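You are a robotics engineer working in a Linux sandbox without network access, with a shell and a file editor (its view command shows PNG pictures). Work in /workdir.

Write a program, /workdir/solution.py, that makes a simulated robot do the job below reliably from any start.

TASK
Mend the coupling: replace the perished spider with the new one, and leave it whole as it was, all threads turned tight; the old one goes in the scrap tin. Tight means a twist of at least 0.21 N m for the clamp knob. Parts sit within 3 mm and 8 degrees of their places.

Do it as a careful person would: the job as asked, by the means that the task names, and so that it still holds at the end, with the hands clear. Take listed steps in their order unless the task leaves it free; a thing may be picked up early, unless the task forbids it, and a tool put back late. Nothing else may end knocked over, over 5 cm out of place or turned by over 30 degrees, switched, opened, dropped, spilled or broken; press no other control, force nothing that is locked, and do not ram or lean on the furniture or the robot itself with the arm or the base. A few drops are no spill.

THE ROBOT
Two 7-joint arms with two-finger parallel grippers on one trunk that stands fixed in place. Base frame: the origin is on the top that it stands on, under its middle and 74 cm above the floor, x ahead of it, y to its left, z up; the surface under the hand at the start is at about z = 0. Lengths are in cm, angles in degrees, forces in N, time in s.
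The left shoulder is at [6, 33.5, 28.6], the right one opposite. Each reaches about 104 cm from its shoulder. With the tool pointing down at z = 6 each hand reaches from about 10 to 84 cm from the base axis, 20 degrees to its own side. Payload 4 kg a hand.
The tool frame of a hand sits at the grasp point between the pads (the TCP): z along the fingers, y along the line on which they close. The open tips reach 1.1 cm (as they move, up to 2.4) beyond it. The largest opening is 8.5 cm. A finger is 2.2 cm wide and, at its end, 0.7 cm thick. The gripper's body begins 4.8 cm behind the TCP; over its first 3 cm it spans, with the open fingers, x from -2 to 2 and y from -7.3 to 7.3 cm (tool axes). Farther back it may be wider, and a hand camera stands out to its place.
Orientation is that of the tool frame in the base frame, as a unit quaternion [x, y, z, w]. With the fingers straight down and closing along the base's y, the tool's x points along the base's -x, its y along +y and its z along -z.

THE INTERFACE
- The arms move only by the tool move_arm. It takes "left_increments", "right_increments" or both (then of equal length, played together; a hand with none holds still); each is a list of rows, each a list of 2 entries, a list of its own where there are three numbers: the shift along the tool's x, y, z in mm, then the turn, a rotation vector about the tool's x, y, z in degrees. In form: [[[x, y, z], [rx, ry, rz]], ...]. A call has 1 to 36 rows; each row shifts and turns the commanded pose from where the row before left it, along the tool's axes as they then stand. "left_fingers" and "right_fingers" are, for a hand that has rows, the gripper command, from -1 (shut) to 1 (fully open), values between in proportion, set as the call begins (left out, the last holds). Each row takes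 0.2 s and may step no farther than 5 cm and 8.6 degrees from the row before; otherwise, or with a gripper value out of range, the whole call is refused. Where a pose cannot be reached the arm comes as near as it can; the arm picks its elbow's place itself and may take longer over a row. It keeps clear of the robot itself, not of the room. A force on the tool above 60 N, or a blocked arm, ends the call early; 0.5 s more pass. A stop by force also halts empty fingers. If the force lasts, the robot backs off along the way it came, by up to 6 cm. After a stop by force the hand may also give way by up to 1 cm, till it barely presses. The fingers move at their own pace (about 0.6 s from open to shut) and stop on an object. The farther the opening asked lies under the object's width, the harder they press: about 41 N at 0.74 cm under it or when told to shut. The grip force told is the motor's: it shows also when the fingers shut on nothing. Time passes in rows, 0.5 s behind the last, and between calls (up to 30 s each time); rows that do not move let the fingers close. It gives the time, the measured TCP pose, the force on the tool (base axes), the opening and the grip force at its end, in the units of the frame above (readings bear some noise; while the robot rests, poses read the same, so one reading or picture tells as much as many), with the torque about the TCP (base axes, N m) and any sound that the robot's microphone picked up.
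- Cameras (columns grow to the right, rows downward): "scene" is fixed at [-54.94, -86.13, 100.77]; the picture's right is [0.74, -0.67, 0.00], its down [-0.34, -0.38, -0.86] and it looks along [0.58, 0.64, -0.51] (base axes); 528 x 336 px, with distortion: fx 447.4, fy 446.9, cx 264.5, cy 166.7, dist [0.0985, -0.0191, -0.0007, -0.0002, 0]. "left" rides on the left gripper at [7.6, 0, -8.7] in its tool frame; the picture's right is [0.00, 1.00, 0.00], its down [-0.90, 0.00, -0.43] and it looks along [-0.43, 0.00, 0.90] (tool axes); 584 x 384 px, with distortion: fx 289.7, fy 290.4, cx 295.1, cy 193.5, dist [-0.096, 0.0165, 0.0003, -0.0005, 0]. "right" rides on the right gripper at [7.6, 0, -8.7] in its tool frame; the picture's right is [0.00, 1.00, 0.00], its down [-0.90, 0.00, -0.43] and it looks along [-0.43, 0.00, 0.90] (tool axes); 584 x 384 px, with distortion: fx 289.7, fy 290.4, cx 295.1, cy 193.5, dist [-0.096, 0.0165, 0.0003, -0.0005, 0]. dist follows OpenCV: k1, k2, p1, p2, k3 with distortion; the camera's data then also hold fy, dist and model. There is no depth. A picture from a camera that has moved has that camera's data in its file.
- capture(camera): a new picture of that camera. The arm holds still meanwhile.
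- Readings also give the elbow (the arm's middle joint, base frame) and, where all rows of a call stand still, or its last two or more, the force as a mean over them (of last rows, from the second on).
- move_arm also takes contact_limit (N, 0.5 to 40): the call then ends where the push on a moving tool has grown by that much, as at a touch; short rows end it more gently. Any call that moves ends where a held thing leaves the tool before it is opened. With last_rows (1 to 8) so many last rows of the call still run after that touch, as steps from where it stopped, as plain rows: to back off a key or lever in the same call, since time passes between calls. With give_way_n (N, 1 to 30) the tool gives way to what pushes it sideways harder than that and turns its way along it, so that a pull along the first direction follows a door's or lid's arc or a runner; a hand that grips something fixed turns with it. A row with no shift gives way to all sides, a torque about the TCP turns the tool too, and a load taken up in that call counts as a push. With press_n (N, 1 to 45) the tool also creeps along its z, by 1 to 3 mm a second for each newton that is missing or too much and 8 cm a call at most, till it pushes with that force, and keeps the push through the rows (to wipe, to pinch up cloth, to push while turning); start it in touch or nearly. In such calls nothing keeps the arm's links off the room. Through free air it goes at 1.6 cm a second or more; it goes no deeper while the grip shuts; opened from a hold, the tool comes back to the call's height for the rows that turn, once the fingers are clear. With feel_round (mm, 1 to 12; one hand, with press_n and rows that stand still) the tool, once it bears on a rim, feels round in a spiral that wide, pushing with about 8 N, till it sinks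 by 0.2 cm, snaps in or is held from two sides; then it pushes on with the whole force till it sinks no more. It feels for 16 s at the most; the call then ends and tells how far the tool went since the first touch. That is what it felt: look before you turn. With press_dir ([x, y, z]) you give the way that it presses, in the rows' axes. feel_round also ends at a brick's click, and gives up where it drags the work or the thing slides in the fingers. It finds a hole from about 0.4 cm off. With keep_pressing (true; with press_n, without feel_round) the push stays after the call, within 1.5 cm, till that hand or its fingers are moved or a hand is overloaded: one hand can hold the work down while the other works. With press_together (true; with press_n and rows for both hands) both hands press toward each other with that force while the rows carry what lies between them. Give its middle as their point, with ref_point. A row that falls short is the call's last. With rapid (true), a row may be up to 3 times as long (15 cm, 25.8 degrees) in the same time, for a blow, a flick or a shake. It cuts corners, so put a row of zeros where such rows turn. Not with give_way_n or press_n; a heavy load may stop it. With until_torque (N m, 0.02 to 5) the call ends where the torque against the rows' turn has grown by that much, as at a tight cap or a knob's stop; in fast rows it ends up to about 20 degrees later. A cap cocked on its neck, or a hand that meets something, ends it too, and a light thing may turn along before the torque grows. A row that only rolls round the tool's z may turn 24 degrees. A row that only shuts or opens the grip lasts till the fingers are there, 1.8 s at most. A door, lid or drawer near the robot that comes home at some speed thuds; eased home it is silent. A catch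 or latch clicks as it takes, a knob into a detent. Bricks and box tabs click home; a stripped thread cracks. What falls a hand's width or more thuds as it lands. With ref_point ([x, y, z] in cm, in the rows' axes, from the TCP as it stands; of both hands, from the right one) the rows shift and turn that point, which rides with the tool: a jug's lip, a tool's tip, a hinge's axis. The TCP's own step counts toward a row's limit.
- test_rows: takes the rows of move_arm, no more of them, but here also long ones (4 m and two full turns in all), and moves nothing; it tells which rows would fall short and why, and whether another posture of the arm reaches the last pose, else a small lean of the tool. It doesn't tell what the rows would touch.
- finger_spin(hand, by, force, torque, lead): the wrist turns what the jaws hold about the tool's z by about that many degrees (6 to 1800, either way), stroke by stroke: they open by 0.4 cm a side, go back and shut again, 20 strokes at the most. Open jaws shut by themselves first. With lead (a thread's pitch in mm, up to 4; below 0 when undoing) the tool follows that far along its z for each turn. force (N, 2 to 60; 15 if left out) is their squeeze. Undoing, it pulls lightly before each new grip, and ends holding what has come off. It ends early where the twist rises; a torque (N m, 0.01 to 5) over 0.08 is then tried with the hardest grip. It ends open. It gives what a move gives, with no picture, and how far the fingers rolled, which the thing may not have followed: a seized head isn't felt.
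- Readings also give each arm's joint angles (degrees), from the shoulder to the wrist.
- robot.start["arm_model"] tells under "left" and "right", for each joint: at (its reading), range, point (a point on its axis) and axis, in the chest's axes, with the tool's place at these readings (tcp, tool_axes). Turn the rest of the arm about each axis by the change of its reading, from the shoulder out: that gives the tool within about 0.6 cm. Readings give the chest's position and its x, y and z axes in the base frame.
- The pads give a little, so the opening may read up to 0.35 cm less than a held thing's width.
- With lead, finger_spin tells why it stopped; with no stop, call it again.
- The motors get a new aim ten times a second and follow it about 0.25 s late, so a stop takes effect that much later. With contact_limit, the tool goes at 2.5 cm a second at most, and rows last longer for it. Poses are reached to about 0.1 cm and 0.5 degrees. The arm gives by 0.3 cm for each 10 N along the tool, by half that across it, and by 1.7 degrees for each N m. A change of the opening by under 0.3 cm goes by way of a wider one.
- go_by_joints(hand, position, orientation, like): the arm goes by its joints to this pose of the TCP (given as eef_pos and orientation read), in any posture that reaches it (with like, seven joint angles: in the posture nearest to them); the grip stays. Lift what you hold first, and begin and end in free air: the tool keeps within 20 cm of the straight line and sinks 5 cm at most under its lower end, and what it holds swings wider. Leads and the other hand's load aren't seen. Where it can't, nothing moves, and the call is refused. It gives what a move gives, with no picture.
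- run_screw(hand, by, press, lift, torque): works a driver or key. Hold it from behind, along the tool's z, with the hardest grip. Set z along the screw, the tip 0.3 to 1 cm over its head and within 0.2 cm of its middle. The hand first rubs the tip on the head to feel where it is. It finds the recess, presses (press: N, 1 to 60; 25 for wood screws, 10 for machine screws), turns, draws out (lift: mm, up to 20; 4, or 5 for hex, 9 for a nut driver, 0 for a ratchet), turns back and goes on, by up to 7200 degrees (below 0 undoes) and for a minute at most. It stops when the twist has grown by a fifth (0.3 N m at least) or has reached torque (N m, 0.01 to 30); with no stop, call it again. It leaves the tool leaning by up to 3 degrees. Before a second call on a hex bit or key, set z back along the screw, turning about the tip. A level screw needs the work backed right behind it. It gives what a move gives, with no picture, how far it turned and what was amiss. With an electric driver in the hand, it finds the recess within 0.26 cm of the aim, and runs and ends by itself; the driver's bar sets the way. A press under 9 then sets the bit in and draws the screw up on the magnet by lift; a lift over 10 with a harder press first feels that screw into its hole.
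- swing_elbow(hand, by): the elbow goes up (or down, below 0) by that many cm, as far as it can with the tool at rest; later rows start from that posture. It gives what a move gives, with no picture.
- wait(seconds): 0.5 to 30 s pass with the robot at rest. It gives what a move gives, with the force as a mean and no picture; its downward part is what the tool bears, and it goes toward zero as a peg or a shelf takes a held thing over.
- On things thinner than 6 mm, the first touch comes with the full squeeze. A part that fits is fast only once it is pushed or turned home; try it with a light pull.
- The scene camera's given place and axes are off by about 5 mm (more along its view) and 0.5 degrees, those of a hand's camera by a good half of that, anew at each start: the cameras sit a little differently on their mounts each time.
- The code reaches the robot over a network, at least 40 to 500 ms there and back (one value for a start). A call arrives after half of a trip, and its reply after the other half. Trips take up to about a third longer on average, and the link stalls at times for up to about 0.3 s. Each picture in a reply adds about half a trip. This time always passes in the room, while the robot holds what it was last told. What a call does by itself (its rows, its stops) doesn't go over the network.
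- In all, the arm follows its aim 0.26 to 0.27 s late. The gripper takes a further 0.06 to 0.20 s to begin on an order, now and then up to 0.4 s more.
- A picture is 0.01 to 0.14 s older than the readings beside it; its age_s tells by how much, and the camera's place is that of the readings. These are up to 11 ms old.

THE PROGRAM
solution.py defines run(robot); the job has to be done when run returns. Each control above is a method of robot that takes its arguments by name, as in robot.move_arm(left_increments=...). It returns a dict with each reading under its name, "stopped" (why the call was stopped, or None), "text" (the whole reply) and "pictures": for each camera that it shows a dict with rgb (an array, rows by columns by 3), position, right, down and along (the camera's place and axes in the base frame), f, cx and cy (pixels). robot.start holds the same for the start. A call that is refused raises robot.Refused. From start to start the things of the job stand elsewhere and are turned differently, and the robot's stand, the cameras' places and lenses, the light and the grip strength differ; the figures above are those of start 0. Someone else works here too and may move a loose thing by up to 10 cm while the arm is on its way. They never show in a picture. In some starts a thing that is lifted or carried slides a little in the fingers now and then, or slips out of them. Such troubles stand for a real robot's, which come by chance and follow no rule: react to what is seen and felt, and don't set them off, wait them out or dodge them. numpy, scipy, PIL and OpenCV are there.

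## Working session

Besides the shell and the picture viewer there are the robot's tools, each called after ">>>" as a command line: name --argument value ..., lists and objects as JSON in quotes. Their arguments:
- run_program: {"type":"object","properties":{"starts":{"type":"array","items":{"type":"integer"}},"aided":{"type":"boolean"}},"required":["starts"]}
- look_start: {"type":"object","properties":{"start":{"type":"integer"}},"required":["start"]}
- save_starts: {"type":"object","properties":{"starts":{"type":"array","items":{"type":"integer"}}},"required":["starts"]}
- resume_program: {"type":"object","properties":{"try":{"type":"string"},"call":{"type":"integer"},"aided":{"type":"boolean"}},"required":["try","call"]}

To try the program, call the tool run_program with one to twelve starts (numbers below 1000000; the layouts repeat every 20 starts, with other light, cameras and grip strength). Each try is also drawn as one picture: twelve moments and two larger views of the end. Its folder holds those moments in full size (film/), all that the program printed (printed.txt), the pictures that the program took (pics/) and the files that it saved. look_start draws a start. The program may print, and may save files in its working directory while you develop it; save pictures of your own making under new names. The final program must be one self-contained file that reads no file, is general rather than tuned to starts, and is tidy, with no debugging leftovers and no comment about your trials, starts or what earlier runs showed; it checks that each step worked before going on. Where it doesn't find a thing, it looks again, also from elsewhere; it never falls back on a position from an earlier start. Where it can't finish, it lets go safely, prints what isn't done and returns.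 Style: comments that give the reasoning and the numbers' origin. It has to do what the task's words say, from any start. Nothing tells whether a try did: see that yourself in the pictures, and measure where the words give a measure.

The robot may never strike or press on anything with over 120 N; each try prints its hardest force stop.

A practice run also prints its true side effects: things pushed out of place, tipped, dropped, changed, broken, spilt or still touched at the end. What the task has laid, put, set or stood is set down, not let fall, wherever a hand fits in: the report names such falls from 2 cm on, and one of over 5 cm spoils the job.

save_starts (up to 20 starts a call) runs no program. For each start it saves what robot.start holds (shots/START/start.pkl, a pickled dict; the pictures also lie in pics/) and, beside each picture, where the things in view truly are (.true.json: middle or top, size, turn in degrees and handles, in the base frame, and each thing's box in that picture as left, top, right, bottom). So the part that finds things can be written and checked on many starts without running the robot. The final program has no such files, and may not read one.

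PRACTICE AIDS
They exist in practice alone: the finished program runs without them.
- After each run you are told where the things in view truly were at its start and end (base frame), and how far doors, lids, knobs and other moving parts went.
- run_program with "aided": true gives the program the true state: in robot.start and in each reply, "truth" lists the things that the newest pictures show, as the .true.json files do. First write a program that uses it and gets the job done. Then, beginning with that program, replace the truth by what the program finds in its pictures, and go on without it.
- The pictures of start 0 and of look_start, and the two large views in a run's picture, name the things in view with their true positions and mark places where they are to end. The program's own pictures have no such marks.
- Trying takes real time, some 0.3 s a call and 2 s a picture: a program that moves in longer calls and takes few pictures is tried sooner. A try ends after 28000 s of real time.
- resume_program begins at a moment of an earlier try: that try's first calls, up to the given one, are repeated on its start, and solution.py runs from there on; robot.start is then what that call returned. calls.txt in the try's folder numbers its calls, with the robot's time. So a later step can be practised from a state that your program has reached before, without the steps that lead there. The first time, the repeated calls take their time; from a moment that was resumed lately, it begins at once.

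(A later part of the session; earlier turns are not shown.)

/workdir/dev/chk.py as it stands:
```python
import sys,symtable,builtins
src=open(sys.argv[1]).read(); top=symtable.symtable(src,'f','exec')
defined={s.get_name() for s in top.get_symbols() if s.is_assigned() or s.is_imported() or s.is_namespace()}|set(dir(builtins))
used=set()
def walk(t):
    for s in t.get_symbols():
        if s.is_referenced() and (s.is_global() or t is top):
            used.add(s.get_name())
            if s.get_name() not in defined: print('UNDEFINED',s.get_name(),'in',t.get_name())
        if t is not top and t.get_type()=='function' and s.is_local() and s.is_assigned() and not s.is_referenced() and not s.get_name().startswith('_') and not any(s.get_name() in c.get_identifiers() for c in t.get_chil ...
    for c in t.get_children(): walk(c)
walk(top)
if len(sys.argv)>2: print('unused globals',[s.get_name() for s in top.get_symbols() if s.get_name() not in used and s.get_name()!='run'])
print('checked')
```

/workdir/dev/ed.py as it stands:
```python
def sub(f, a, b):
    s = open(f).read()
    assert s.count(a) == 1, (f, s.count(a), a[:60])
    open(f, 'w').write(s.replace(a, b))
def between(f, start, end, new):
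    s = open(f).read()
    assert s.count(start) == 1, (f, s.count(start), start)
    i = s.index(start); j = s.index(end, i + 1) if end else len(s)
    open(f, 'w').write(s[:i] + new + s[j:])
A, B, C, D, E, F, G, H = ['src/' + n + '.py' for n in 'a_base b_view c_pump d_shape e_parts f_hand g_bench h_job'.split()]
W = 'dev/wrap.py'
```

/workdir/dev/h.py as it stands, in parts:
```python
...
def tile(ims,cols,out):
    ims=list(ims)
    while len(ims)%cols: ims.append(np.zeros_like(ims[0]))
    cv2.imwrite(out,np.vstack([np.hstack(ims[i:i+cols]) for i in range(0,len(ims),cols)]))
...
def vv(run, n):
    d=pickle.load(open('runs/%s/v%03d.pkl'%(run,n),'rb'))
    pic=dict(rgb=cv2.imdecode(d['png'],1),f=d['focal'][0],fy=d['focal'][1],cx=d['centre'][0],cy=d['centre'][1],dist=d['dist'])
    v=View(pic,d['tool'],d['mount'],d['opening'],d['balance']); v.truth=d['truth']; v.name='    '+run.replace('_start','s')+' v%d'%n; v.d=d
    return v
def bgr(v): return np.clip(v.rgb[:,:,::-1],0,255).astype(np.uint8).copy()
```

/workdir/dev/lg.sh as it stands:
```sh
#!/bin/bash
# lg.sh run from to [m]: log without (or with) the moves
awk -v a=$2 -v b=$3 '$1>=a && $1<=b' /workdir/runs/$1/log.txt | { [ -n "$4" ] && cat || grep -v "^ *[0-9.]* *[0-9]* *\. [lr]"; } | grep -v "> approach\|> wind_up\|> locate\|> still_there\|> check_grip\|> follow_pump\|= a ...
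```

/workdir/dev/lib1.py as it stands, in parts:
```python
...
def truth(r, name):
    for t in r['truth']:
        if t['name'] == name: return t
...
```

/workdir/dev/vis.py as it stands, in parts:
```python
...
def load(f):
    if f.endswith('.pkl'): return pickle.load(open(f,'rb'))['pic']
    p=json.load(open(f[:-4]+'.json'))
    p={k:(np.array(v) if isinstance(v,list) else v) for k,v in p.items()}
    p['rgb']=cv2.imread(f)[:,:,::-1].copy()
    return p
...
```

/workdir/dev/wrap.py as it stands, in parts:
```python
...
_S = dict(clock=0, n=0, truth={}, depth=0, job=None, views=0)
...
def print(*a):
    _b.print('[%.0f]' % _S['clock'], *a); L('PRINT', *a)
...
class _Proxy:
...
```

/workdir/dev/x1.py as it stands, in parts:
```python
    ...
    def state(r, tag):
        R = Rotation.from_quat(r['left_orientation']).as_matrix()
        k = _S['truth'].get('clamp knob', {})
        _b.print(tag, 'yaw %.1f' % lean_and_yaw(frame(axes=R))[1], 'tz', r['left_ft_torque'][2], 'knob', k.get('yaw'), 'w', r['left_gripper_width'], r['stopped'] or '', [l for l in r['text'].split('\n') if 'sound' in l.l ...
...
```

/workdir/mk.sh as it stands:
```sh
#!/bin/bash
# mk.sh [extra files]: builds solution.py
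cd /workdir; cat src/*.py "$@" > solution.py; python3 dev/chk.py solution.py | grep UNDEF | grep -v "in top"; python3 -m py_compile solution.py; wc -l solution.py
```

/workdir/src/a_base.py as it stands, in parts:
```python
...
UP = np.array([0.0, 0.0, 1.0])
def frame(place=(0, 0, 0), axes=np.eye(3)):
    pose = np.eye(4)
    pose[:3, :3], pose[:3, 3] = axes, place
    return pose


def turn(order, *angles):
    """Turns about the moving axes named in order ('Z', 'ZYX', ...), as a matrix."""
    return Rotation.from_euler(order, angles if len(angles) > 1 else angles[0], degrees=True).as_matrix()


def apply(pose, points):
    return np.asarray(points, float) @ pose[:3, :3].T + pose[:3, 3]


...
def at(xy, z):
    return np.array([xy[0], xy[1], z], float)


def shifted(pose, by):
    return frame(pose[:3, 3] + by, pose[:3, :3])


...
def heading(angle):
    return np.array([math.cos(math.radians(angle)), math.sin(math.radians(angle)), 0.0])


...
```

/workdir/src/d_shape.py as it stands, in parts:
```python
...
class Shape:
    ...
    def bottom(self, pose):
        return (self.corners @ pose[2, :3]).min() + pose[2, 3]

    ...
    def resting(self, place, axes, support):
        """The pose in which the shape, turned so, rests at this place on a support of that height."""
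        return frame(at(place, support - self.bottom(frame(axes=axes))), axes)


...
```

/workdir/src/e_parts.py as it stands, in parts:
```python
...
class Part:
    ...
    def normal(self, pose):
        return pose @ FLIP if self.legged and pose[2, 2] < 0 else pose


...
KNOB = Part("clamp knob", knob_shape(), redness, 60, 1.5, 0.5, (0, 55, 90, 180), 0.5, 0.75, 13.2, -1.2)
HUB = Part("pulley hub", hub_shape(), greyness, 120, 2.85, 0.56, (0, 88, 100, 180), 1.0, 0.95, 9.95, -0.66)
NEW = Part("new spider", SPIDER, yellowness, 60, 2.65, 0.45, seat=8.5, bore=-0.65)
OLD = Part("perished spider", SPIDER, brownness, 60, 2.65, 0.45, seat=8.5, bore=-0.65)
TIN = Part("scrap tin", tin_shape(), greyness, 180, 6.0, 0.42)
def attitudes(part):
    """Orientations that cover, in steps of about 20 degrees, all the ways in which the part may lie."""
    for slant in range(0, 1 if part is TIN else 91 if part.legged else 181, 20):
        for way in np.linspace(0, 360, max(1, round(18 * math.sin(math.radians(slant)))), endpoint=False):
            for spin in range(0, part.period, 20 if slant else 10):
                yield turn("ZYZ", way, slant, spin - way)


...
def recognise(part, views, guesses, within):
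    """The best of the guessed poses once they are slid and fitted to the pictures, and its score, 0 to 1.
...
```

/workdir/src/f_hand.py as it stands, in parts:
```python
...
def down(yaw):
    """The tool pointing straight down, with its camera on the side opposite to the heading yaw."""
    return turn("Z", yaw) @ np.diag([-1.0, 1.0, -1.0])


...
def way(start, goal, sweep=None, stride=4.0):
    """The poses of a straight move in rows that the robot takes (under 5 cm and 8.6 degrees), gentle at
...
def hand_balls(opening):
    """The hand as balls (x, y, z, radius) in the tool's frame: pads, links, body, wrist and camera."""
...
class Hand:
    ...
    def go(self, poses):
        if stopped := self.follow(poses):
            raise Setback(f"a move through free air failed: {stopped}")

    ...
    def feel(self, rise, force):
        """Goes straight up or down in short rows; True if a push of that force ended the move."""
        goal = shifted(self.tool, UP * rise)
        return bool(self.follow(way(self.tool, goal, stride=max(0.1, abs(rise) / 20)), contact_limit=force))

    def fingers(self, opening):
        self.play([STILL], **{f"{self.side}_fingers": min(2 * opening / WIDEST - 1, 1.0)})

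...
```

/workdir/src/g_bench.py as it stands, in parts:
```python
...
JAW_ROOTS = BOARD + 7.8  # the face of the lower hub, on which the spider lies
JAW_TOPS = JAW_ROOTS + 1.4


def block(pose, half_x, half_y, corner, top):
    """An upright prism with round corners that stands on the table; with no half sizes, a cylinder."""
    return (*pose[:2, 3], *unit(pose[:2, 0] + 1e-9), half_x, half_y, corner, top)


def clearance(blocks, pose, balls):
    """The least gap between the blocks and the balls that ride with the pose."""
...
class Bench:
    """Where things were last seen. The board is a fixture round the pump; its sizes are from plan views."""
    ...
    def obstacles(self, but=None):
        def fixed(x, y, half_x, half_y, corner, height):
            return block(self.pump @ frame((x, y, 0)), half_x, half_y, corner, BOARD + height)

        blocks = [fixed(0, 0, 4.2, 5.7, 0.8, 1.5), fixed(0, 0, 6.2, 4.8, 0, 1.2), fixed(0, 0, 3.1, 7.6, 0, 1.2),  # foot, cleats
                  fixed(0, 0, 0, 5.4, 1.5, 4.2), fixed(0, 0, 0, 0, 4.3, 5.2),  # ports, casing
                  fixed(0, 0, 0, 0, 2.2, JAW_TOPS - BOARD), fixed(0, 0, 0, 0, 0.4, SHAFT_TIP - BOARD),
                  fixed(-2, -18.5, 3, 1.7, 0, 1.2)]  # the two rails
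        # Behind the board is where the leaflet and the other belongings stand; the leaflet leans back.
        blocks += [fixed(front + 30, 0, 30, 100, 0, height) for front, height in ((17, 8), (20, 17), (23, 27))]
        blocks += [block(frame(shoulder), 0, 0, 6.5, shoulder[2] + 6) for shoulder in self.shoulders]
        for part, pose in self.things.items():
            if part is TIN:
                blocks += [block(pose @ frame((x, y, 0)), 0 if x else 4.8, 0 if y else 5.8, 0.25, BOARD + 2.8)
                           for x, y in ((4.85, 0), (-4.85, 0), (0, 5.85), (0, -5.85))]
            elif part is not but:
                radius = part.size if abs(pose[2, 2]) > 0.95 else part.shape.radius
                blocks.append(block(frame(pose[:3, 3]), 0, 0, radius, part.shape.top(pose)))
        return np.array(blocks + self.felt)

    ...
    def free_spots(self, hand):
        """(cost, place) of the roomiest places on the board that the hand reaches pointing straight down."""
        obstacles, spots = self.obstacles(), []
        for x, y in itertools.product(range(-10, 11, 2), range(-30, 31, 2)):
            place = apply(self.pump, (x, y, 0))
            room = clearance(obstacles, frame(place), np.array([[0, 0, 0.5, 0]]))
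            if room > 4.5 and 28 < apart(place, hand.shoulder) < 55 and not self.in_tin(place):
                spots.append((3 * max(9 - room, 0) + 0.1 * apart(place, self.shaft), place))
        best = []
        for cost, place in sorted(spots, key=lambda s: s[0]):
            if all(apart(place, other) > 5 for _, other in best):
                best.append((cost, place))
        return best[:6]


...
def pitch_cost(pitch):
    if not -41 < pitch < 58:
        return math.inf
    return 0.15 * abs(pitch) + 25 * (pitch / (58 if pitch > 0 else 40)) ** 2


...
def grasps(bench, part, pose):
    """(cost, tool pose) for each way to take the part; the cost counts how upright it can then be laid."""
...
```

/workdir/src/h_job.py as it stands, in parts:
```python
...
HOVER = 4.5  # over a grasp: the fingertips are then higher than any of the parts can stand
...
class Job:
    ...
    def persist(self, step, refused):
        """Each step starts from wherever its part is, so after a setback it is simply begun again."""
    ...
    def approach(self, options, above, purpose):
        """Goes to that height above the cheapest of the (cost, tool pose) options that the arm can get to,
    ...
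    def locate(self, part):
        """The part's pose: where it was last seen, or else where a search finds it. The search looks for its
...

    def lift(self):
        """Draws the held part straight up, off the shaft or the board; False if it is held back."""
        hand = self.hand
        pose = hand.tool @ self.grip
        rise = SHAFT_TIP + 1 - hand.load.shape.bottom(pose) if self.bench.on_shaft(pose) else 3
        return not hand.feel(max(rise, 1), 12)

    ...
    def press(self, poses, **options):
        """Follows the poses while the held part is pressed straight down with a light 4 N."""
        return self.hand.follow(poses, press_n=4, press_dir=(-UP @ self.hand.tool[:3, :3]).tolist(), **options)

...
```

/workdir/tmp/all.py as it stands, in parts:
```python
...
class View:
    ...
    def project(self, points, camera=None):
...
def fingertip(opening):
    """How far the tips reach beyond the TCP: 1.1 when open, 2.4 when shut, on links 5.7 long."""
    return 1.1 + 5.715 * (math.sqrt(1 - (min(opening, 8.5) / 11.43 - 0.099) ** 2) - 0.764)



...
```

```bash
cd /workdir; python3 - <<'E'
exec(open('dev/h.py').read())
for run in ('018_start8','018_start14','018_start17','018_start2'):
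    fs=sorted(glob.glob('runs/%s/v*.pkl'%run))
    for n in (8,len(fs)):
        v=vv(run,n)
        print(run,n,[(k[:6],t['centre'],t['yaw']) for k,t in v.truth.items() if k in('clamp knob','pulley hub','new spider','oil pump','perished spider')])
print(v.truth['clamp knob'])
E
for r in 8 14 17 2; do grep -A1 "until_torque': 0.1}" runs/018_start$r/log.txt | grep -B1 "> tighten" | head -1 | cut -c1-230|sed 's/  */ /g'; done; W=150 dev/lg.sh 018_start8 430 497 m | grep -v "fingers\|\. r 1 \[" | tail -32
```

```text
018_start8 8 [('new sp', [28.5, -38.2, 2.1], 76.0), ('pulley', [34.5, -26.0, 11.3], -90.0), ('clamp ', [34.5, -26.0, 14.6], -90.0), ('perish', [34.5, -26.0, 9.9], -90.0), ('oil pu', [34.5, -26.0, 7.8], -90.0)]
018_start8 47 [('new sp', [34.4, -26.1, 9.9], 150.0), ('pulley', [34.4, -26.1, 11.3], -91.0), ('clamp ', [34.4, -26.0, 14.6], -140.0), ('perish', [38.5, -51.2, 2.5], -165.0), ('oil pu', [34.4, -26.0, 7.8], -90.0)]
018_start14 8 [('new sp', [21.1, -33.2, 2.1], 103.0), ('pulley', [29.5, -21.0, 11.3], -90.0), ('clamp ', [29.5, -21.0, 14.6], -90.0), ('perish', [29.5, -21.0, 9.9], -90.0), ('oil pu', [29.5, -21.0, 7.8], -90.0)]
018_start14 54 [('new sp', [29.5, -21.0, 9.9], -151.0), ('pulley', [29.4, -21.1, 11.3], -92.0), ('clamp ', [29.5, -21.0, 14.6], -48.0), ('perish', [35.3, -43.8, 2.5], -134.0), ('oil pu', [29.5, -21.0, 7.8], -90.0)]
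018_start17 8 [('new sp', [22.8, 15.4, 2.1], 162.0), ('pulley', [29.5, 29.0, 11.3], -90.0), ('clamp ', [29.5, 29.0, 14.6], -90.0), ('perish', [29.5, 29.0, 9.9], -90.0), ('oil pu', [29.5, 29.0, 7.8], -90.0)]
018_start17 51 [('new sp', [29.5, 29.0, 9.9], 150.0), ('pulley', [29.4, 29.0, 11.3], -90.0), ('clamp ', [29.5, 29.0, 14.6], -48.0), ('perish', [38.0, 8.9, 2.5], -91.0), ('oil pu', [29.5, 29.0, 7.8], -90.0)]
018_start2 8 [('new sp', [24.7, 0.6, 2.1], 122.0), ('pulley', [34.5, 24.0, 11.3], -90.0), ('clamp ', [34.5, 24.0, 14.6], -90.0), ('perish', [34.5, 24.0, 9.9], -90.0), ('oil pu', [34.5, 24.0, 7.8], -90.0)]
018_start2 46 [('new sp', [34.5, 23.9, 9.9], 150.0), ('pulley', [34.4, 24.0, 11.3], -90.0), ('clamp ', [34.4, 24.0, 14.6], -48.0), ('perish', [42.0, 2.9, 2.5], -75.0), ('oil pu', [34.4, 24.0, 7.8], -90.0)]
{'name': 'clamp knob', 'centre': [34.4, 24.0, 14.6], 'size': [3.1, 3.1, 2.4], 'yaw': -48.0, 'tilt': 0, 'foot_top_z': [13.4, 15.8]}
 527.9 276 . r 9 {'until_torque': 0.1} [ 34.43 -26.04 16.54] yaw -92 lean [-0.6 0. ] f [ 1.4 0.7 -0.5] tz -0.08 w 2.98 q7 37 el [ 19 -45 66] stopped in row 3 (right hand): the torque grew by the amount asked; the commanded 
 605.8 322 . r 9 {'until_torque': 0.1} [ 29.58 -21.06 16.76] yaw 169 lean [0.5 0.1] f [0.2 1. 0.1] tz -0.08 w 3.01 q7 -48 el [ 12 -35 70] stopped in row 8 (right hand): the torque grew by the amount asked; the commanded pose
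 556.3 286 . l 9 {'until_torque': 0.1} [29.45 28.99 16.72] yaw 135 lean [-0.1 -0.1] f [ 1.5 0.9 -1.1] tz -0.13 w 2.95 q7 -2 el [13 47 68] stopped in row 8 (left hand): the torque grew by the amount asked; the commanded pose is
 550.0 272 . l 9 {'until_torque': 0.1} [34.41 23.98 16.75] yaw 122 lean [ 0.3 -0.4] f [-0.3 0. 0.4] tz -0.05 w 3.08 q7 38 el [13 32 70] stopped in row 8 (left hand): the torque grew by the amount asked; the commanded pose is
 431.2 230 . r 9 [ 34.35 -26.11 17.61] yaw -65 lean [-0.4 -0.3] f [ 0.6 -0.3 0.3] tz 0.02 w 4.41 q7 46 el [ 24 -53 61] 
 437.0 233 . r 9 {'until_torque': 0.1} [ 34.43 -25.95 17.55] yaw 94 lean [-0.1 -0.1] f [-1.8 4.4 2.8] tz -0.01 w 3.07 q7 -94 el [ 12 -30 70] 
 441.7 235 . r 9 [ 34.55 -26.15 17.45] yaw -65 lean [-0.1 -0.5] f [ 0.2 1.2 -0.3] tz 0.02 w 4.45 q7 50 el [ 23 -52 62] 
 447.1 238 . r 9 {'until_torque': 0.1} [ 34.44 -25.98 17.38] yaw 95 lean [-0.2 -0.1] f [ 1.5 2.2 -0.4] tz 0.0 w 3.05 q7 -82 el [ 11 -25 70] 
 451.6 240 . r 9 [ 34.42 -26.05 17.33] yaw -65 lean [-0.1 -0.4] f [ 0.4 -0.4 -0.5] tz 0.02 w 4.43 q7 49 el [ 23 -52 62] 
 456.4 242 . r 9 {'until_torque': 0.1} [ 34.43 -26.01 17.25] yaw 94 lean [-0.5 0.1] f [ 1.9 -1. -0.1] tz -0.04 w 2.94 q7 -82 el [ 11 -25 70] 
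 460.7 244 . r 9 [ 34.43 -26.1 17.31] yaw -64 lean [-0.2 -0.4] f [ 0.5 -0.3 0.4] tz 0.0 w 4.27 q7 50 el [ 23 -52 62] 
 465.5 246 . r 9 {'until_torque': 0.1} [ 34.43 -26.02 17.22] yaw 95 lean [-0.2 -0.2] f [-1.2 -0.1 1.8] tz 0.03 w 3.05 q7 -81 el [ 11 -25 70] 
 469.9 248 . r 9 [ 34.45 -26.02 17.18] yaw -65 lean [-0.2 -0.3] f [0.5 0.3 0.4] tz -0.01 w 4.44 q7 48 el [ 24 -52 62] 
 474.4 250 . r 9 {'until_torque': 0.1} [ 34.41 -25.94 17.09] yaw 95 lean [-0.2 -0.2] f [ 0.7 -0.4 -0.1] tz 0.02 w 3.04 q7 -82 el [ 12 -25 69] 
 478.8 252 . r 9 [ 34.41 -26.09 17.12] yaw -65 lean [-0.1 -0.4] f [-0.9 0. 0.5] tz -0.01 w 4.41 q7 48 el [ 24 -52 62] 
 483.6 254 . r 9 {'until_torque': 0.1} [ 34.42 -26.01 17.07] yaw 95 lean [-0.2 -0.3] f [-0.3 -0.2 1.1] tz -0.01 w 2.95 q7 -81 el [ 12 -25 70] 
 487.8 256 . r 9 [ 34.45 -26.02 17. ] yaw -65 lean [-0.2 -0.4] f [ 0.4 0.8 -0.1] tz 0.01 w 4.39 q7 48 el [ 24 -52 62] 
 492.7 258 . r 9 {'until_torque': 0.1} [ 34.43 -25.97 16.91] yaw 94 lean [-0.2 -0.1] f [ 2.9 2.3 -0.2] tz 0.05 w 3.08 q7 -81 el [ 12 -25 69] 
```

```bash
cd /workdir; ls shots | tr '\n' ' '; python3 - <<'E'
import json,glob,numpy as np
for s in range(20):
    T={}
    for f in glob.glob('shots/%d/pics/*.true.json'%s):
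        d=json.load(open(f)); d=d if isinstance(d,list) else d.get('things',d)
        for t in d: T[t['name']]=t
    if 'oil pump' not in T: print(s,'no pump',list(T)); continue
    p=np.array(T['oil pump']['centre'])
    out=[]
    for n,t in T.items():
        if n in('oil pump','clamp knob','pulley hub','perished spider','coupling board','lid','new spider','scrap tin'): continue
        c=np.array(t.get('centre') or t.get('top'))-[p[0],p[1],0]
        out.append('%s(%.0f,%.0f;%s)'%(n.replace('coupling ','')[:9],c[0],c[1],'x'.join('%.0f'%v for v in t['size'])))
    print(s,p[:2],' '.join(out))
print(T['coupling leaflet'])
E
```

```text
0 1 10 11 12 13 14 15 16 17 18 19 2 3 4 5 6 7 8 9 0 [29.5 29. ] cpl scrap(8,-20;11x9) spray can(33,-37;7x7x18) leaflet(27,-6;42x19x26) ear defen(27,-53;13x19x8)
1 [29.5 29. ] cpl scrap(8,-20;11x9) spray can(33,-37;7x7x18) leaflet(28,-2;42x19x26) ear defen(27,-53;13x19x8)
2 [34.5 24. ] cpl scrap(7,-21;11x9) spray can(33,-37;7x7x18) leaflet(28,1;42x19x26) ear defen(27,-53;13x19x8)
3 [29.5 29. ] cpl scrap(8,-20;11x9) leaflet(28,6;42x19x26) spray can(33,-37;7x7x18) ear defen(27,-53;13x19x8)
4 no pump ['new spider', 'pulley hub', 'clamp knob', 'perished spider', 'cpl scrap', 'lid', 'flask cup', 'spray can', 'scrap tin', 'enamel mug', 'vacuum flask', 'coupling leaflet', 'ear defenders']
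5 [29.5 29. ] cpl scrap(8,-20;11x9) spray can(33,-37;7x7x18) flask cup(32,58;7x7x7) ear defen(27,-53;13x19x8) leaflet(27,1;42x19x26) enamel mu(28,47;12x9x8) vacuum fl(32,58;8x8x25)
6 [29.5 29. ] cpl scrap(8,-20;11x9) leaflet(28,-5;42x19x26) spray can(33,-37;7x7x18) ear defen(27,-53;13x19x8)
7 [29.5 29. ] cpl scrap(8,-20;11x9) spray can(33,-37;7x7x18) leaflet(28,0;42x19x26) ear defen(27,-53;13x19x8) flask cup(32,58;7x7x7)
8 [ 34.5 -26. ] cpl scrap(4,-25;11x9) leaflet(27,-4;42x19x26)
9 [29.5 29. ] cpl scrap(8,-20;11x9) spray can(33,-37;7x7x18) ear defen(27,-53;13x19x8) leaflet(29,6;42x19x26)
10 [29.5 29. ] cpl scrap(8,-20;11x9) leaflet(28,-6;42x19x26) spray can(33,-37;7x7x18) ear defen(27,-53;13x19x8)
11 [29.5 29. ] cpl scrap(8,-20;11x9) spray can(33,-37;7x7x18) ear defen(27,-53;13x19x8) leaflet(27,5;42x19x26)
12 [29.5 29. ] cpl scrap(8,-20;11x9) spray can(33,-37;7x7x18) leaflet(28,-4;42x19x26) ear defen(27,-53;13x19x8)
13 [29.5 29. ] cpl scrap(8,-20;11x9) spray can(33,-37;7x7x18) ear defen(27,-53;13x19x8) leaflet(28,0;42x19x26)
14 no pump ['new spider', 'pulley hub', 'clamp knob', 'perished spider', 'cpl scrap', 'lid', 'spray can', 'scrap tin', 'ear defenders', 'coupling leaflet']
15 [29.5 29. ] cpl scrap(8,-20;11x9) leaflet(28,-1;42x19x26) spray can(33,-37;7x7x18)
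16 [29.5 29. ] cpl scrap(8,-20;11x9) leaflet(28,5;42x19x26) spray can(33,-37;7x7x18)
17 [29.5 29. ] cpl scrap(8,-20;11x9) leaflet(28,-1;42x19x26) spray can(33,-37;7x7x18) ear defen(27,-53;13x19x8)
18 [29.5 29. ] cpl scrap(8,-20;11x9) leaflet(29,-2;42x19x26) spray can(33,-37;7x7x18) ear defen(27,-53;13x19x8)
19 [29.5 29. ] cpl scrap(8,-20;11x9) spray can(33,-37;7x7x18) leaflet(27,3;42x19x26)
{'name': 'coupling leaflet', 'centre': [56.7, 31.9, 13.3], 'size': [42.0, 19.3, 26.5], 'yaw': -90.0, 'tilt': 0, 'foot_top_z': [0.0, 26.5], 'box': [-10, 137, 317, 321]}
```

```bash
cd /workdir; python3 - <<'E'
exec(open('dev/h.py').read())
ims=[]
for n in (2,4,30,31):
    v=vv('018_start13',n); im=bgr(v); c=np.array(v.truth['coupling leaflet']['centre']); print(c, v.truth['coupling leaflet']['size'])
    for top,col in ((9.65,(0,0,255)),(4,(255,0,0))):
        for y in (-21,21):
            pts=v.project(np.linspace([c[0]-9.65,c[1]+y,0],[c[0]+top,c[1]+y,26.5],30)); cv2.polylines(im,[pts.round().astype(np.int32)],False,col,1)
    ims.append(im)
tile(ims,2,'tmp/a.png')
v=vv('018_start13',33); b=Bench(v.d['pump'],[np.array([6,33.5,28.6]),np.array([6,-33.5,28.6])]); b.things={TIN:frame((38,9,2.8))}
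vs=[vv('018_start13',n) for n in (32,33)]
pose,s=recognise(OLD,vs,[OLD.shape.resting((41.2,17),a,1.4) for a in attitudes(OLD)],1.8); pose=OLD.normal(pose); print(pose,s)
for a in (0,60,120): print(a,Rotation.from_rotvec(math.radians(a)*pose[:3,2]).apply(pose[:3,0]))
for c,t in sorted(grasps(b,OLD,pose),key=lambda o:o[0])[:8]: print(round(c),t[:3,1],t[:3,2])
E
```

```text
[57.2 29.2 13.3] [42.0, 19.3, 26.5]
[57.2 29.2 13.3] [42.0, 19.3, 26.5]
[57.2 29.2 13.3] [42.0, 19.3, 26.5]
[57.2 29.2 13.3] [42.0, 19.3, 26.5]
[[ 1.     0.004  0.004 41.187]
 [-0.005  0.798  0.602 17.171]
 [-0.001 -0.602  0.798  3.26 ]
 [ 0.     0.     0.     1.   ]] 0.7427744186582502
0 [ 1.    -0.005 -0.001]
60 [ 0.503  0.689 -0.522]
120 [-0.497  0.694 -0.521]
44 [-0.503 -0.689  0.522] [ 0.167 -0.67  -0.723]
53 [-0.503 -0.689  0.522] [ 0.283 -0.702 -0.654]
71 [ 0.497 -0.694  0.521] [ 0.688 -0.051 -0.724]
348 [ 0.497 -0.694  0.521] [ 0.755  0.05  -0.654]
351 [-0.497  0.694 -0.521] [ 0.688 -0.051 -0.724]
355 [ 0.497 -0.694  0.521] [ 0.807  0.149 -0.571]
361 [-0.497  0.694 -0.521] [ 0.755  0.05  -0.654]
362 [ 0.497 -0.694  0.521] [ 0.844  0.246 -0.477]
```

View /workdir/tmp/a.png

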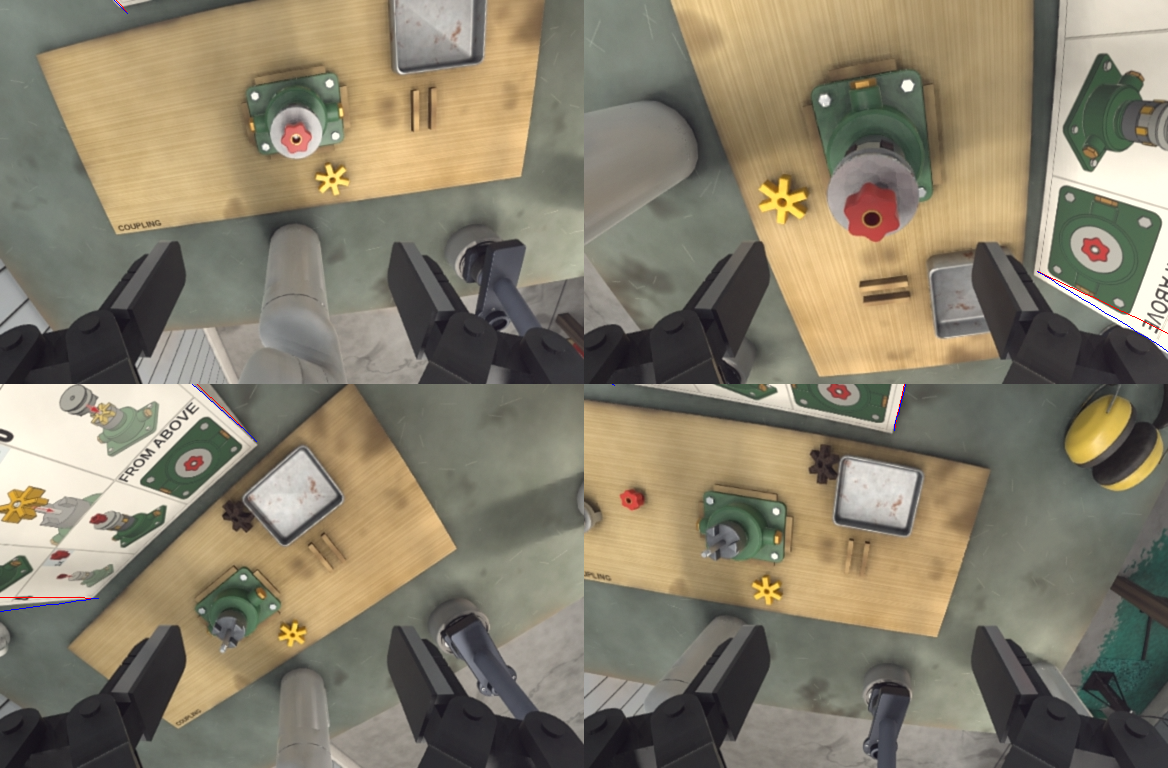

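```bash
cd /workdir; cat dev/x3.py | head -50; dev/lg.sh 018_start17 0 900 | grep "^ *[0-9.]* [0-9]* > \(scrap\|fit_on\|put_aside\|read_jaws\|screw_on\)"; head -3 runs/018_start17/calls.txt | cut -c1-200; grep -c . runs/018_start17/calls.txt
```

```text
def run(robot):
    robot = _Proxy(robot)
    robot.start['pictures'] = dict(left=robot.capture(camera='left')['pictures']['left'])
    if 'arm_model' not in robot.start: robot.start['arm_model'] = dict(left=dict(point=[[0,0,0],[6,33.5,0]]))
    h = Hand(robot, 'left')
    home = frame(h.tool[:3, 3], down(lean_and_yaw(h.tool)[1]))
    z0 = home[2, 3]
    centre = np.array([29.49, 28.99])
    def T():
        t = _S['truth']['clamp knob']; return '%s yaw %s tilt %s' % (t['centre'], t['yaw'], t['tilt'])
    for i, d in enumerate([0.0, 0.1, 0.15, 0.2, 0.2, 0.25, 0.3, 0.3, 0.4, 0.5]):
        g = frame(at(centre, z0) + d * heading(137 * i), home[:3, :3])
        h.follow(way(h.tool, shifted(g, UP * 0.5), h.sweep_to(g)))
        h.go(way(h.tool, shifted(g, -UP * 0.2), stride=0.2))
        off = h.tool[:2, 3] - centre
        st = h.feel(-1.2, 4)
        out = 'aim %.2f off %s |%.2f| depth %.2f then %s %s' % (d, off, np.linalg.norm(off), z0 - h.tool[2, 3], h.tool[:2, 3] - centre, T())
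        if i % 2 and d > 0.15:
            r = robot.move_arm(left_increments=[STILL] * 3, press_n=5, feel_round=4); h.note(r)
            out += '\n      FEEL depth %.2f at %s: %s' % (z0 - h.tool[2, 3], h.tool[:2, 3] - centre, (r['stopped'] or '')[:90])
        h.play([[[0, 0, 0], [0, 0, 8]]] * 25, press_n=4)
        out += '\n      TURNED depth %.2f at %s %s' % (z0 - h.tool[2, 3], h.tool[:2, 3] - centre, T())
        caught = h.feel(0.4, 6)
        out += ' caught %s' % caught
        n = 0
        while caught and n < 4:
            if n: h.fingers(4.4); h.roll(200); h.fingers(2.2)
            h.roll(-200, THREAD); n += 1
            caught = h.feel(0.5, 6)
        L('RES', out, 'undone after', n, T())
 92.9 58 > put_aside clamp knob
 240.7 129 > put_aside pulley hub
 278.6 146 > read_jaws
 286.6 150 > scrap
 321.2 171 > scrapped
 325.9 176 > fit_on_shaft new spider 60.159751115250366
 368.6 196 > fit_on_shaft pulley hub 90.15975111525037
 417.3 219 > screw_on
 566.7 299 > scrapped
1 2.4 s move_arm
2 8.4 s move_arm
3 8.5 s capture
307
```

```bash
cd /workdir; python3 - <<'E'
exec(open('dev/ed.py').read())
# leaflet
between(G,"        # Behind the board is where","        blocks += [block(frame(shoulder)",'''        # Behind the board stand the leaflet, which leans back by about 0.5 cm for each cm of height, and other belongings.
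        blocks += [fixed(47 + 0.4 * z, 0, 30, 100, 0, z + 3) for z in range(0, 28, 3)]
''')
sub(H,"    def lift(self):",'''    def slide(self, part):
        """Where no grasp fits, the shut fingertips press lightly on the part and draw it into the open."""
        hand, bench = self.hand, self.bench
        pose, obstacles = bench.things[part], bench.obstacles(but=part)

        def room(shift):
            return clearance(obstacles, frame(at(pose[:3, 3], part.shape.bottom(pose)) + shift), POINT)

        shift = max((4 * heading(a) for a in range(0, 360, 15)), key=lambda s: room(s / 4) + room(s / 2) + room(s))
        top, options = at(pose[:3, 3], part.shape.top(pose)), []
        for yaw, pitch in itertools.product(range(0, 360, 15), (-16, 0, 16, 32)):
            axes = down(yaw) @ turn("Y", pitch)
            tool = frame(top - fingertip(0) * axes[:, 2], axes)
            if min(clearance(obstacles, shifted(tool, s), hand_balls(0)) for s in (0, shift)) > 0.1:
                options.append((pitch_cost(pitch), tool))
        tool = self.approach(options, HOVER, f"slide the {part.name}")
        hand.fingers(0)
        bench.astray.add(part)
        hand.go(way(hand.tool, shifted(tool, UP * 1.5)))
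        if hand.feel(pose[2, 3] - top[2] - 1.5, 3):
            self.press(way(hand.tool, shifted(hand.tool, shift), stride=0.2))
        hand.go(way(hand.tool, shifted(hand.tool, UP * HOVER)))

    def lift(self):''')
sub(G,'JAW_TOPS = JAW_ROOTS + 1.4\n','JAW_TOPS = JAW_ROOTS + 1.4\nPOINT = np.array([[0, 0, 0.5, 0]])  # a ball of no size, just above a place\n')
sub(G,"np.array([[0, 0, 0.5, 0]]))\n            if room","POINT)\n            if room")
E
cat > dev/state.py <<'E'
# state.py RUN view side: writes dev/st.py, which rebuilds a Job after a resume
import sys,pickle
d=pickle.load(open('runs/%s/v%03d.pkl'%(sys.argv[1],int(sys.argv[2])),'rb')); side=sys.argv[3]
open('dev/st.py','w').write('''
def resumed(robot):
    robot.start['pictures'] = {s: robot.capture(camera=s)['pictures'][s] for s in ('left', 'right')}
    if 'arm_model' not in robot.start: robot.start['arm_model'] = {s: dict(point=[[0,0,0],[6,y,0]]) for s, y in (('left', 33.5), ('right', -33.5))}
    job = Job(robot); job.hand = h = job.hands[%d]
    h.mount, h.balance = np.array(%r), np.array(%r)
    job.bench = Bench(np.array(%r), [e.shoulder for e in job.hands]); job.bench.things = {}
    return job
def T(part):
    t = _S['truth'].get(part.name); return '%%s yaw %%s tilt %%s' %% (t['centre'], t['yaw'], t['tilt'])
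'''%(side=='r',d['mount'].tolist(),d['balance'].tolist(),d['pump'].tolist()))
E
python3 dev/state.py 018_start17 30 l
cat > dev/x4.py <<'E'
def run(robot):
    robot = _Proxy(robot); job = resumed(robot)
    for part in (TIN, OLD, NEW, HUB, KNOB): job.persist(lambda: job.locate(part), robot.Refused)
    for part in (OLD, OLD, NEW, HUB, KNOB):
        def step():
            job.locate(part); before = T(part); tin = T(TIN)
            job.slide(part); job.locate(part)
            print(part.name, before, '->', T(part), '| tin', tin, T(TIN))
        job.persist(step, robot.Refused)
E
./mk.sh dev/wrap.py dev/st.py dev/x4.py
```

```text
1548 solution.py
```

>>> resume_program --try "018_start17" --call 176 --aided true

```text
start 17: the program ran to its end; ended at 990 s after 234 calls; force stops 1, the hardest at 60 N; side effects: none; picture: runs/019_start17/film.png
truly, at the start (base frame, cm): new spider middle [22.8, 15.4, 2.1], turned 162.0 degrees; pulley hub middle [29.5, 29.0, 11.3], turned -90.0 degrees; clamp knob middle [29.5, 29.0, 14.6], turned -90.0 degrees; perished spider middle [29.5, 29.0, 9.9], turned -90.0 degrees; cpl scrap top [38.0, 9.0, 1.8], turned -90.0 degrees; scrap tin middle [38.0, 9.0, 2.8], turned -90.0 degrees; lid middle [62.5, -8.0, 17.3], turned -90.0 degrees; coupling leaflet middle [57.6, 27.7, 13.3], turned -89.0 degrees; oil pump middle [29.5, 29.0, 7.8], turned -90.0 degrees; spray can middle [62.5, -8.0, 8.9], turned -90.0 degrees; coupling board middle [29.5, 29.0, 1.3], turned -90.0 degrees; ear defenders middle [56.5, -24.0, 4.1], turned -110.0 degrees
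truly, at the end (base frame, cm): new spider middle [20.6, 16.6, 2.1], turned 164.0 degrees; pulley hub middle [26.5, 60.6, 3.5], turned -31.0 degrees; clamp knob middle [35.0, 48.9, 2.6], turned -107.0 degrees; perished spider middle [37.9, 8.8, 2.5], turned -91.0 degrees; cpl scrap top [38.0, 9.0, 1.8], turned -90.0 degrees; oil pump middle [29.5, 29.0, 7.8], turned -90.0 degrees; coupling board middle [29.5, 29.0, 1.3], turned -90.0 degrees; coupling leaflet middle [57.6, 27.7, 13.3], turned -89.0 degrees; lid middle [62.5, -8.0, 17.3], turned -90.0 degrees; ear defenders middle [56.5, -24.0, 4.1], turned -110.0 degrees; spray can middle [62.5, -8.0, 8.9], turned -90.0 degrees; scrap tin middle [38.0, 9.0, 2.8], turned -90.0 degrees
[829] perished spider [38.1, 8.9, 2.5] yaw -91.0 tilt 0 -> [36.1, 12.2, 2.5] yaw -91.0 tilt 0 | tin [38.0, 9.0, 2.8] yaw -90.0 tilt 0 [38.0, 9.0, 2.8] yaw -90.0 tilt 0
[865] perished spider [36.1, 12.2, 2.5] yaw -91.0 tilt 0 -> [37.9, 8.8, 2.5] yaw -91.0 tilt 0 | tin [38.0, 9.0, 2.8] yaw -90.0 tilt 0 [38.0, 9.0, 2.8] yaw -90.0 tilt 0
[899] new spider [22.8, 15.4, 2.1] yaw 162.0 tilt 0 -> [20.6, 16.6, 2.1] yaw 164.0 tilt 0 | tin [38.0, 9.0, 2.8] yaw -90.0 tilt 0 [38.0, 9.0, 2.8] yaw -90.0 tilt 0
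[935] pulley hub [27.5, 57.0, 3.5] yaw -31.0 tilt 0 -> [26.5, 60.6, 3.5] yaw -31.0 tilt 0 | tin [38.0, 9.0, 2.8] yaw -90.0 tilt 0 [38.0, 9.0, 2.8] yaw -90.0 tilt 0
[990] clamp knob [31.5, 46.9, 2.6] yaw -106.0 tilt 0 -> [35.0, 48.9, 2.6] yaw -107.0 tilt 0 | tin [38.0, 9.0, 2.8] yaw -90.0 tilt 0 [38.0, 9.0, 2.8] yaw -90.0 tilt 0
```

```bash
cd /workdir; grep -n "stopped" runs/019_start17/log.txt | cut -c1-260 | sed 's/  */ /g'; W=170 dev/lg.sh 019_start17 935 1000 m | head -40
```

```text
364: 807.1 139 . l 23 {'contact_limit': 3} [38.18 8.7 5.58] yaw 135 lean [0.1 0.2] f [ 0.3 -0.6 -0.2] tz -0.02 w 0.0 q7 -27 el [32 28 61] stopped in row 19 (left hand): the force on the tool changed by as much as was asked; the commanded pose now lies on
403: 842.7 159 . l 22 {'contact_limit': 3} [36.23 12.09 5.57] yaw 150 lean [ 0. -0.] f [-0.4 0.5 1.5] tz 0.02 w 0.0 q7 -42 el [31 30 62] stopped in row 16 (left hand): the force on the tool changed by as much as was asked; the commanded pose now lies on 
442: 877.7 179 . l 22 {'contact_limit': 3} [22.68 15.4 5.17] yaw 135 lean [-0.2 0.1] f [ 0.6 -0.5 0.6] tz 0.0 w 0.0 q7 -55 el [25 27 66] stopped in row 17 (left hand): the force on the tool changed by as much as was asked; the commanded pose now lies on
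444: 880.9 180 . l 22 {'press_n': 4, 'press_dir': [-0.001531281828822282, -0.0036942673885947486, 0.9999920037502411]} [20.07 16.37 5.22] yaw 136 lean [-0.5 1.3] f [-0.4 0.2 -0.2] tz 0.01 w 0.0 q7 -60 el [24 26 66] stopped in row 14 (left hand): the fo
481: 912.9 199 . l 22 {'contact_limit': 3} [27.49 56.98 7.87] yaw -135 lean [0.1 0. ] f [-0.7 1.3 0.5] tz 0.0 w 0.0 q7 -46 el [ 7 58 63] stopped in row 11 (left hand): the force on the tool changed by as much as was asked; the commanded pose now lies on 
521: 967.7 219 . l 22 {'contact_limit': 3} [31.41 46.95 6.18] yaw -150 lean [-0.1 -0. ] f [-0.2 -0.1 0.3] tz 0.0 w 0.0 q7 -56 el [15 55 63] stopped in row 14 (left hand): the force on the tool changed by as much as was asked; the commanded pose now lies o
 962.1 216 . l 12 [31.62 47. 10.75] yaw -150 lean [-0.1 -0. ] f [-0.2 1.2 0.5] tz 0.0 w 8.47 q7 -47 el [11 54 65] 
 962.1 216 < approach [31.54 46.96 6.25] lean [ 0. -0.]
 963.5 217 . l 1 {'fingers': -1.0} [31.65 47.02 10.75] yaw -150 lean [-0.1 -0. ] f [-0.5 -0.2 0.1] tz 0.02 w 0.0 q7 -47 el [11 54 65] 
 964.3 218 . l 1 [31.72 46.8 7.71] yaw -150 lean [-0.1 0.1] f [-0.3 -0.5 0.4] tz 0.03 w 0.0 q7 -53 el [14 55 64] 
 967.7 219 . l 22 {'contact_limit': 3} [31.41 46.95 6.18] yaw -150 lean [-0.1 -0. ] f [-0.2 -0.1 0.3] tz 0.0 w 0.0 q7 -56 el [15 55 63] STOP14: force
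 967.7 219 > press
 972.7 220 . l 22 {'press_n': 4, 'press_dir': [0.0005196066577600758, -0.0019305385822932046, 0.9999980015128548]} [34.94 48.96 6.18] yaw -150 lean [ 0. -0.] f [-2.1 -0.2
 974.1 221 . l 4 [35. 48.99 10.59] yaw -150 lean [-0.1 -0. ] f [ 0.2 -0.1 -0.1] tz -0.03 w 0.0 q7 -45 el [13 55 64] 
 978.0 223 . l 16 [34.96 48.81 37.99] yaw -177 lean [ 0.3 -0.2] f [-0.4 -0.1 -0.4] tz -0.01 w 0.0 q7 -1 el [ 4 48 68] 
 978.0 223 < approach [35. 48.99 38. ] lean [ 0. -0.]
 979.6 224 . l 1 {'fingers': 1.0} [34.91 48.82 37.95] yaw -177 lean [ 0.3 -0.2] f [0.2 0.2 0.1] tz -0.01 w 8.49 q7 -1 el [ 3 48 68] 
 979.6 225 * view 61
 982.6 227 . l 11 [35.05 49.02 37.97] yaw -127 lean [-0.1 0.1] f [-0.7 0.4 0.5] tz -0.02 w 8.49 q7 -37 el [ 5 41 70] 
 982.6 227 < approach [35. 48.99 38. ] lean [ 0. -0.]
 982.6 228 * view 62
 982.6 228 > inspect clamp knob
 986.5 230 . l 12 [34.81 48.8 19.57] yaw -112 lean [-0.3 0.2] f [ 0.5 -0.9 -0.6] tz 0.01 w 8.49 q7 -65 el [ 9 48 67] 
 986.5 230 < approach [34.91 48.82 19.5 ] lean [ 0. -0.]
 986.5 231 * view 63
 990.3 233 . l 15 [34.92 48.85 19.44] yaw 168 lean [-0. -0.2] f [ 0.2 -0.3 -0.1] tz 0.01 w 8.49 q7 -5 el [ 7 58 63] 
 990.3 233 < approach [34.91 48.82 19.5 ] lean [ 0. -0.]
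 990.3 234 * view 64
 990.3 234 = recognise clamp knob 2 views 321 [34.95 48.89 2.68] yaw 13.0 tilt 0.7 score 0.76
 990.3 234 < inspect True [34.96 48.89 2.69] yaw 12.9 tilt 0.0 TRUE [35.0, 48.9, 2.6] yaw -107.0 tilt 0
 990.3 234 < locate [34.96 48.89 2.69] yaw 12.9 tilt 0.0 TRUE [35.0, 48.9, 2.6] yaw -107.0 tilt 0
 990.3 234 PRINT clamp knob [31.5, 46.9, 2.6] yaw -106.0 tilt 0 -> [35.0, 48.9, 2.6] yaw -107.0 tilt 0 | tin [38.0, 9.0, 2.8] yaw -90.0 tilt 0 [38.0, 9.0, 2.8] yaw -90.0 
```

```bash
cd /workdir; sed -n 444p runs/019_start17/log.txt | cut -c150-420; sed -n 445,446p runs/019_start17/log.txt | cut -c1-200; dev/lg.sh 019_start17 320 830 | grep -v "view\|test left" | awk 'NR<60' | cut -c1-150
```

```text
ean [-0.5  1.3] f [-0.4  0.2 -0.2] tz 0.01 w 0.0 q7 -60 el [24 26 66] stopped in row 14 (left hand): the force on the tool passed its limit at 60 N (the readings are from after the stop); the commande 
 882.3  181   . l 4  [20.16 16.39  9.72] yaw 136 lean [-0.4  1.4] f [-1.   0.2  0.7] tz -0.04 w 0.0 q7 -42 el [21 32 68]  
 882.3  181 > locate new spider
 330.6 4 < approach [38.02 9.09 38. ] lean [ 0. -0.]
 333.6 7 < approach [38.02 9.09 38. ] lean [ 0. -0.]
 333.6 8 > inspect scrap tin
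 336.9 10 < approach [37. 8.93 19.5 ] lean [ 0. -0.]
 340.7 13 < approach [37. 8.93 19.5 ] lean [ 0. -0.]
 340.7 14 < inspect True [37.96 8.93 2.83] yaw 0.0 tilt 0.0 TRUE [38.0, 9.0, 2.8] yaw -90.0 tilt 0
 340.7 14 < locate [37.96 8.93 2.83] yaw 0.0 tilt 0.0 TRUE [38.0, 9.0, 2.8] yaw -90.0 tilt 0
 348.5 16 < approach [36.72 9.09 38. ] lean [ 0. -0.]
 351.6 19 < approach [36.72 9.09 38. ] lean [ 0. -0.]
 351.6 20 > inspect perished spider
 355.3 22 < approach [38.14 8.52 19.5 ] lean [ 0. -0.]
 359.1 25 < approach [38.14 8.52 19.5 ] lean [ 0. -0.]
 359.1 26 < inspect True [38.09 8.92 2.56] yaw -0.7 tilt 0.0 TRUE [38.1, 8.9, 2.5] yaw -91.0 tilt 0
 359.1 26 < locate [38.09 8.92 2.56] yaw -0.7 tilt 0.0 TRUE [38.1, 8.9, 2.5] yaw -91.0 tilt 0
 369.0 28 < approach [38.2 8.34 38. ] lean [ 0. -0.]
 372.1 31 < approach [38.2 8.34 38. ] lean [ 0. -0.]
 372.1 32 > inspect new spider
 376.4 34 < approach [22.9 15.42 19.5 ] lean [ 0. -0.]
 380.2 37 < approach [22.9 15.42 19.5 ] lean [ 0. -0.]
 380.2 38 < inspect True [22.79 15.36 2.15] yaw 11.6 tilt 0.0 TRUE [22.8, 15.4, 2.1] yaw 162.0 tilt 0
 380.2 38 < locate [22.79 15.36 2.15] yaw 11.6 tilt 0.0 TRUE [22.8, 15.4, 2.1] yaw 162.0 tilt 0
 390.4 40 < approach [22.99 15.46 38. ] lean [ 0. -0.]
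 393.5 43 < approach [22.99 15.46 38. ] lean [ 0. -0.]
 393.5 44 > inspect pulley hub
 398.1 46 < approach [29.61 28.94 19.5 ] lean [ 0. -0.]
 401.9 49 < approach [29.61 28.94 19.5 ] lean [ 0. -0.]
 401.9 50 < inspect False None TRUE [27.5, 57.0, 3.5] yaw -31.0 tilt 0
 401.9 50 > inspect pulley hub
 435.8 52 < approach [29.61 32.27 19.5 ] lean [ 0. -0.]
 439.7 55 < approach [29.61 32.27 19.5 ] lean [ 0. -0.]
 439.7 56 < inspect False None TRUE [27.5, 57.0, 3.5] yaw -31.0 tilt 0
 439.7 56 > inspect pulley hub
 473.2 58 < approach [29.61 27.99 19.5 ] lean [ 0. -0.]
 477.1 61 < approach [29.61 27.99 19.5 ] lean [ 0. -0.]
 477.1 62 < inspect False None TRUE [27.5, 57.0, 3.5] yaw -31.0 tilt 0
 510.4 64 < approach [29.42 28.96 38. ] lean [ 0. -0.]
 513.4 67 < approach [29.42 28.96 38. ] lean [ 0. -0.]
 513.4 68 > inspect pulley hub
 517.0 70 < approach [28.38 29.38 19.5 ] lean [ 0. -0.]
 520.8 73 < approach [28.38 29.38 19.5 ] lean [ 0. -0.]
 520.8 74 < inspect False None TRUE [27.5, 57.0, 3.5] yaw -31.0 tilt 0
 520.8 74 > inspect pulley hub
 554.5 76 < approach [29.8 28.9 19.5] lean [ 0. -0.]
 558.3 79 < approach [29.8 28.9 19.5] lean [ 0. -0.]
 558.3 80 < inspect False None TRUE [27.5, 57.0, 3.5] yaw -31.0 tilt 0
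 558.3 80 > inspect pulley hub
 592.0 82 < approach [29.8 28.9 19.5] lean [ 0. -0.]
 595.9 85 < approach [29.8 28.9 19.5] lean [ 0. -0.]
 595.9 86 < inspect False None TRUE [27.5, 57.0, 3.5] yaw -31.0 tilt 0
 630.2 88 < approach [29.48 3.96 38. ] lean [ 0. -0.]
 633.2 91 < approach [29.48 3.96 38. ] lean [ 0. -0.]
 633.2 92 > inspect pulley hub
 637.9 94 < approach [29.54 28.61 19.5 ] lean [ 0. -0.]
 641.7 97 < approach [29.54 28.61 19.5 ] lean [ 0. -0.]
 641.7 98 < inspect False None TRUE [27.5, 57.0, 3.5] yaw -31.0 tilt 0
 641.7 98 > inspect pulley hub
 675.4 100 < approach [29.54 27.66 19.5 ] lean [ 0. -0.]
 679.2 103 < approach [29.54 27.66 19.5 ] lean [ 0. -0.]
 679.2 104 < inspect False None TRUE [27.5, 57.0, 3.5] yaw -31.0 tilt 0
```

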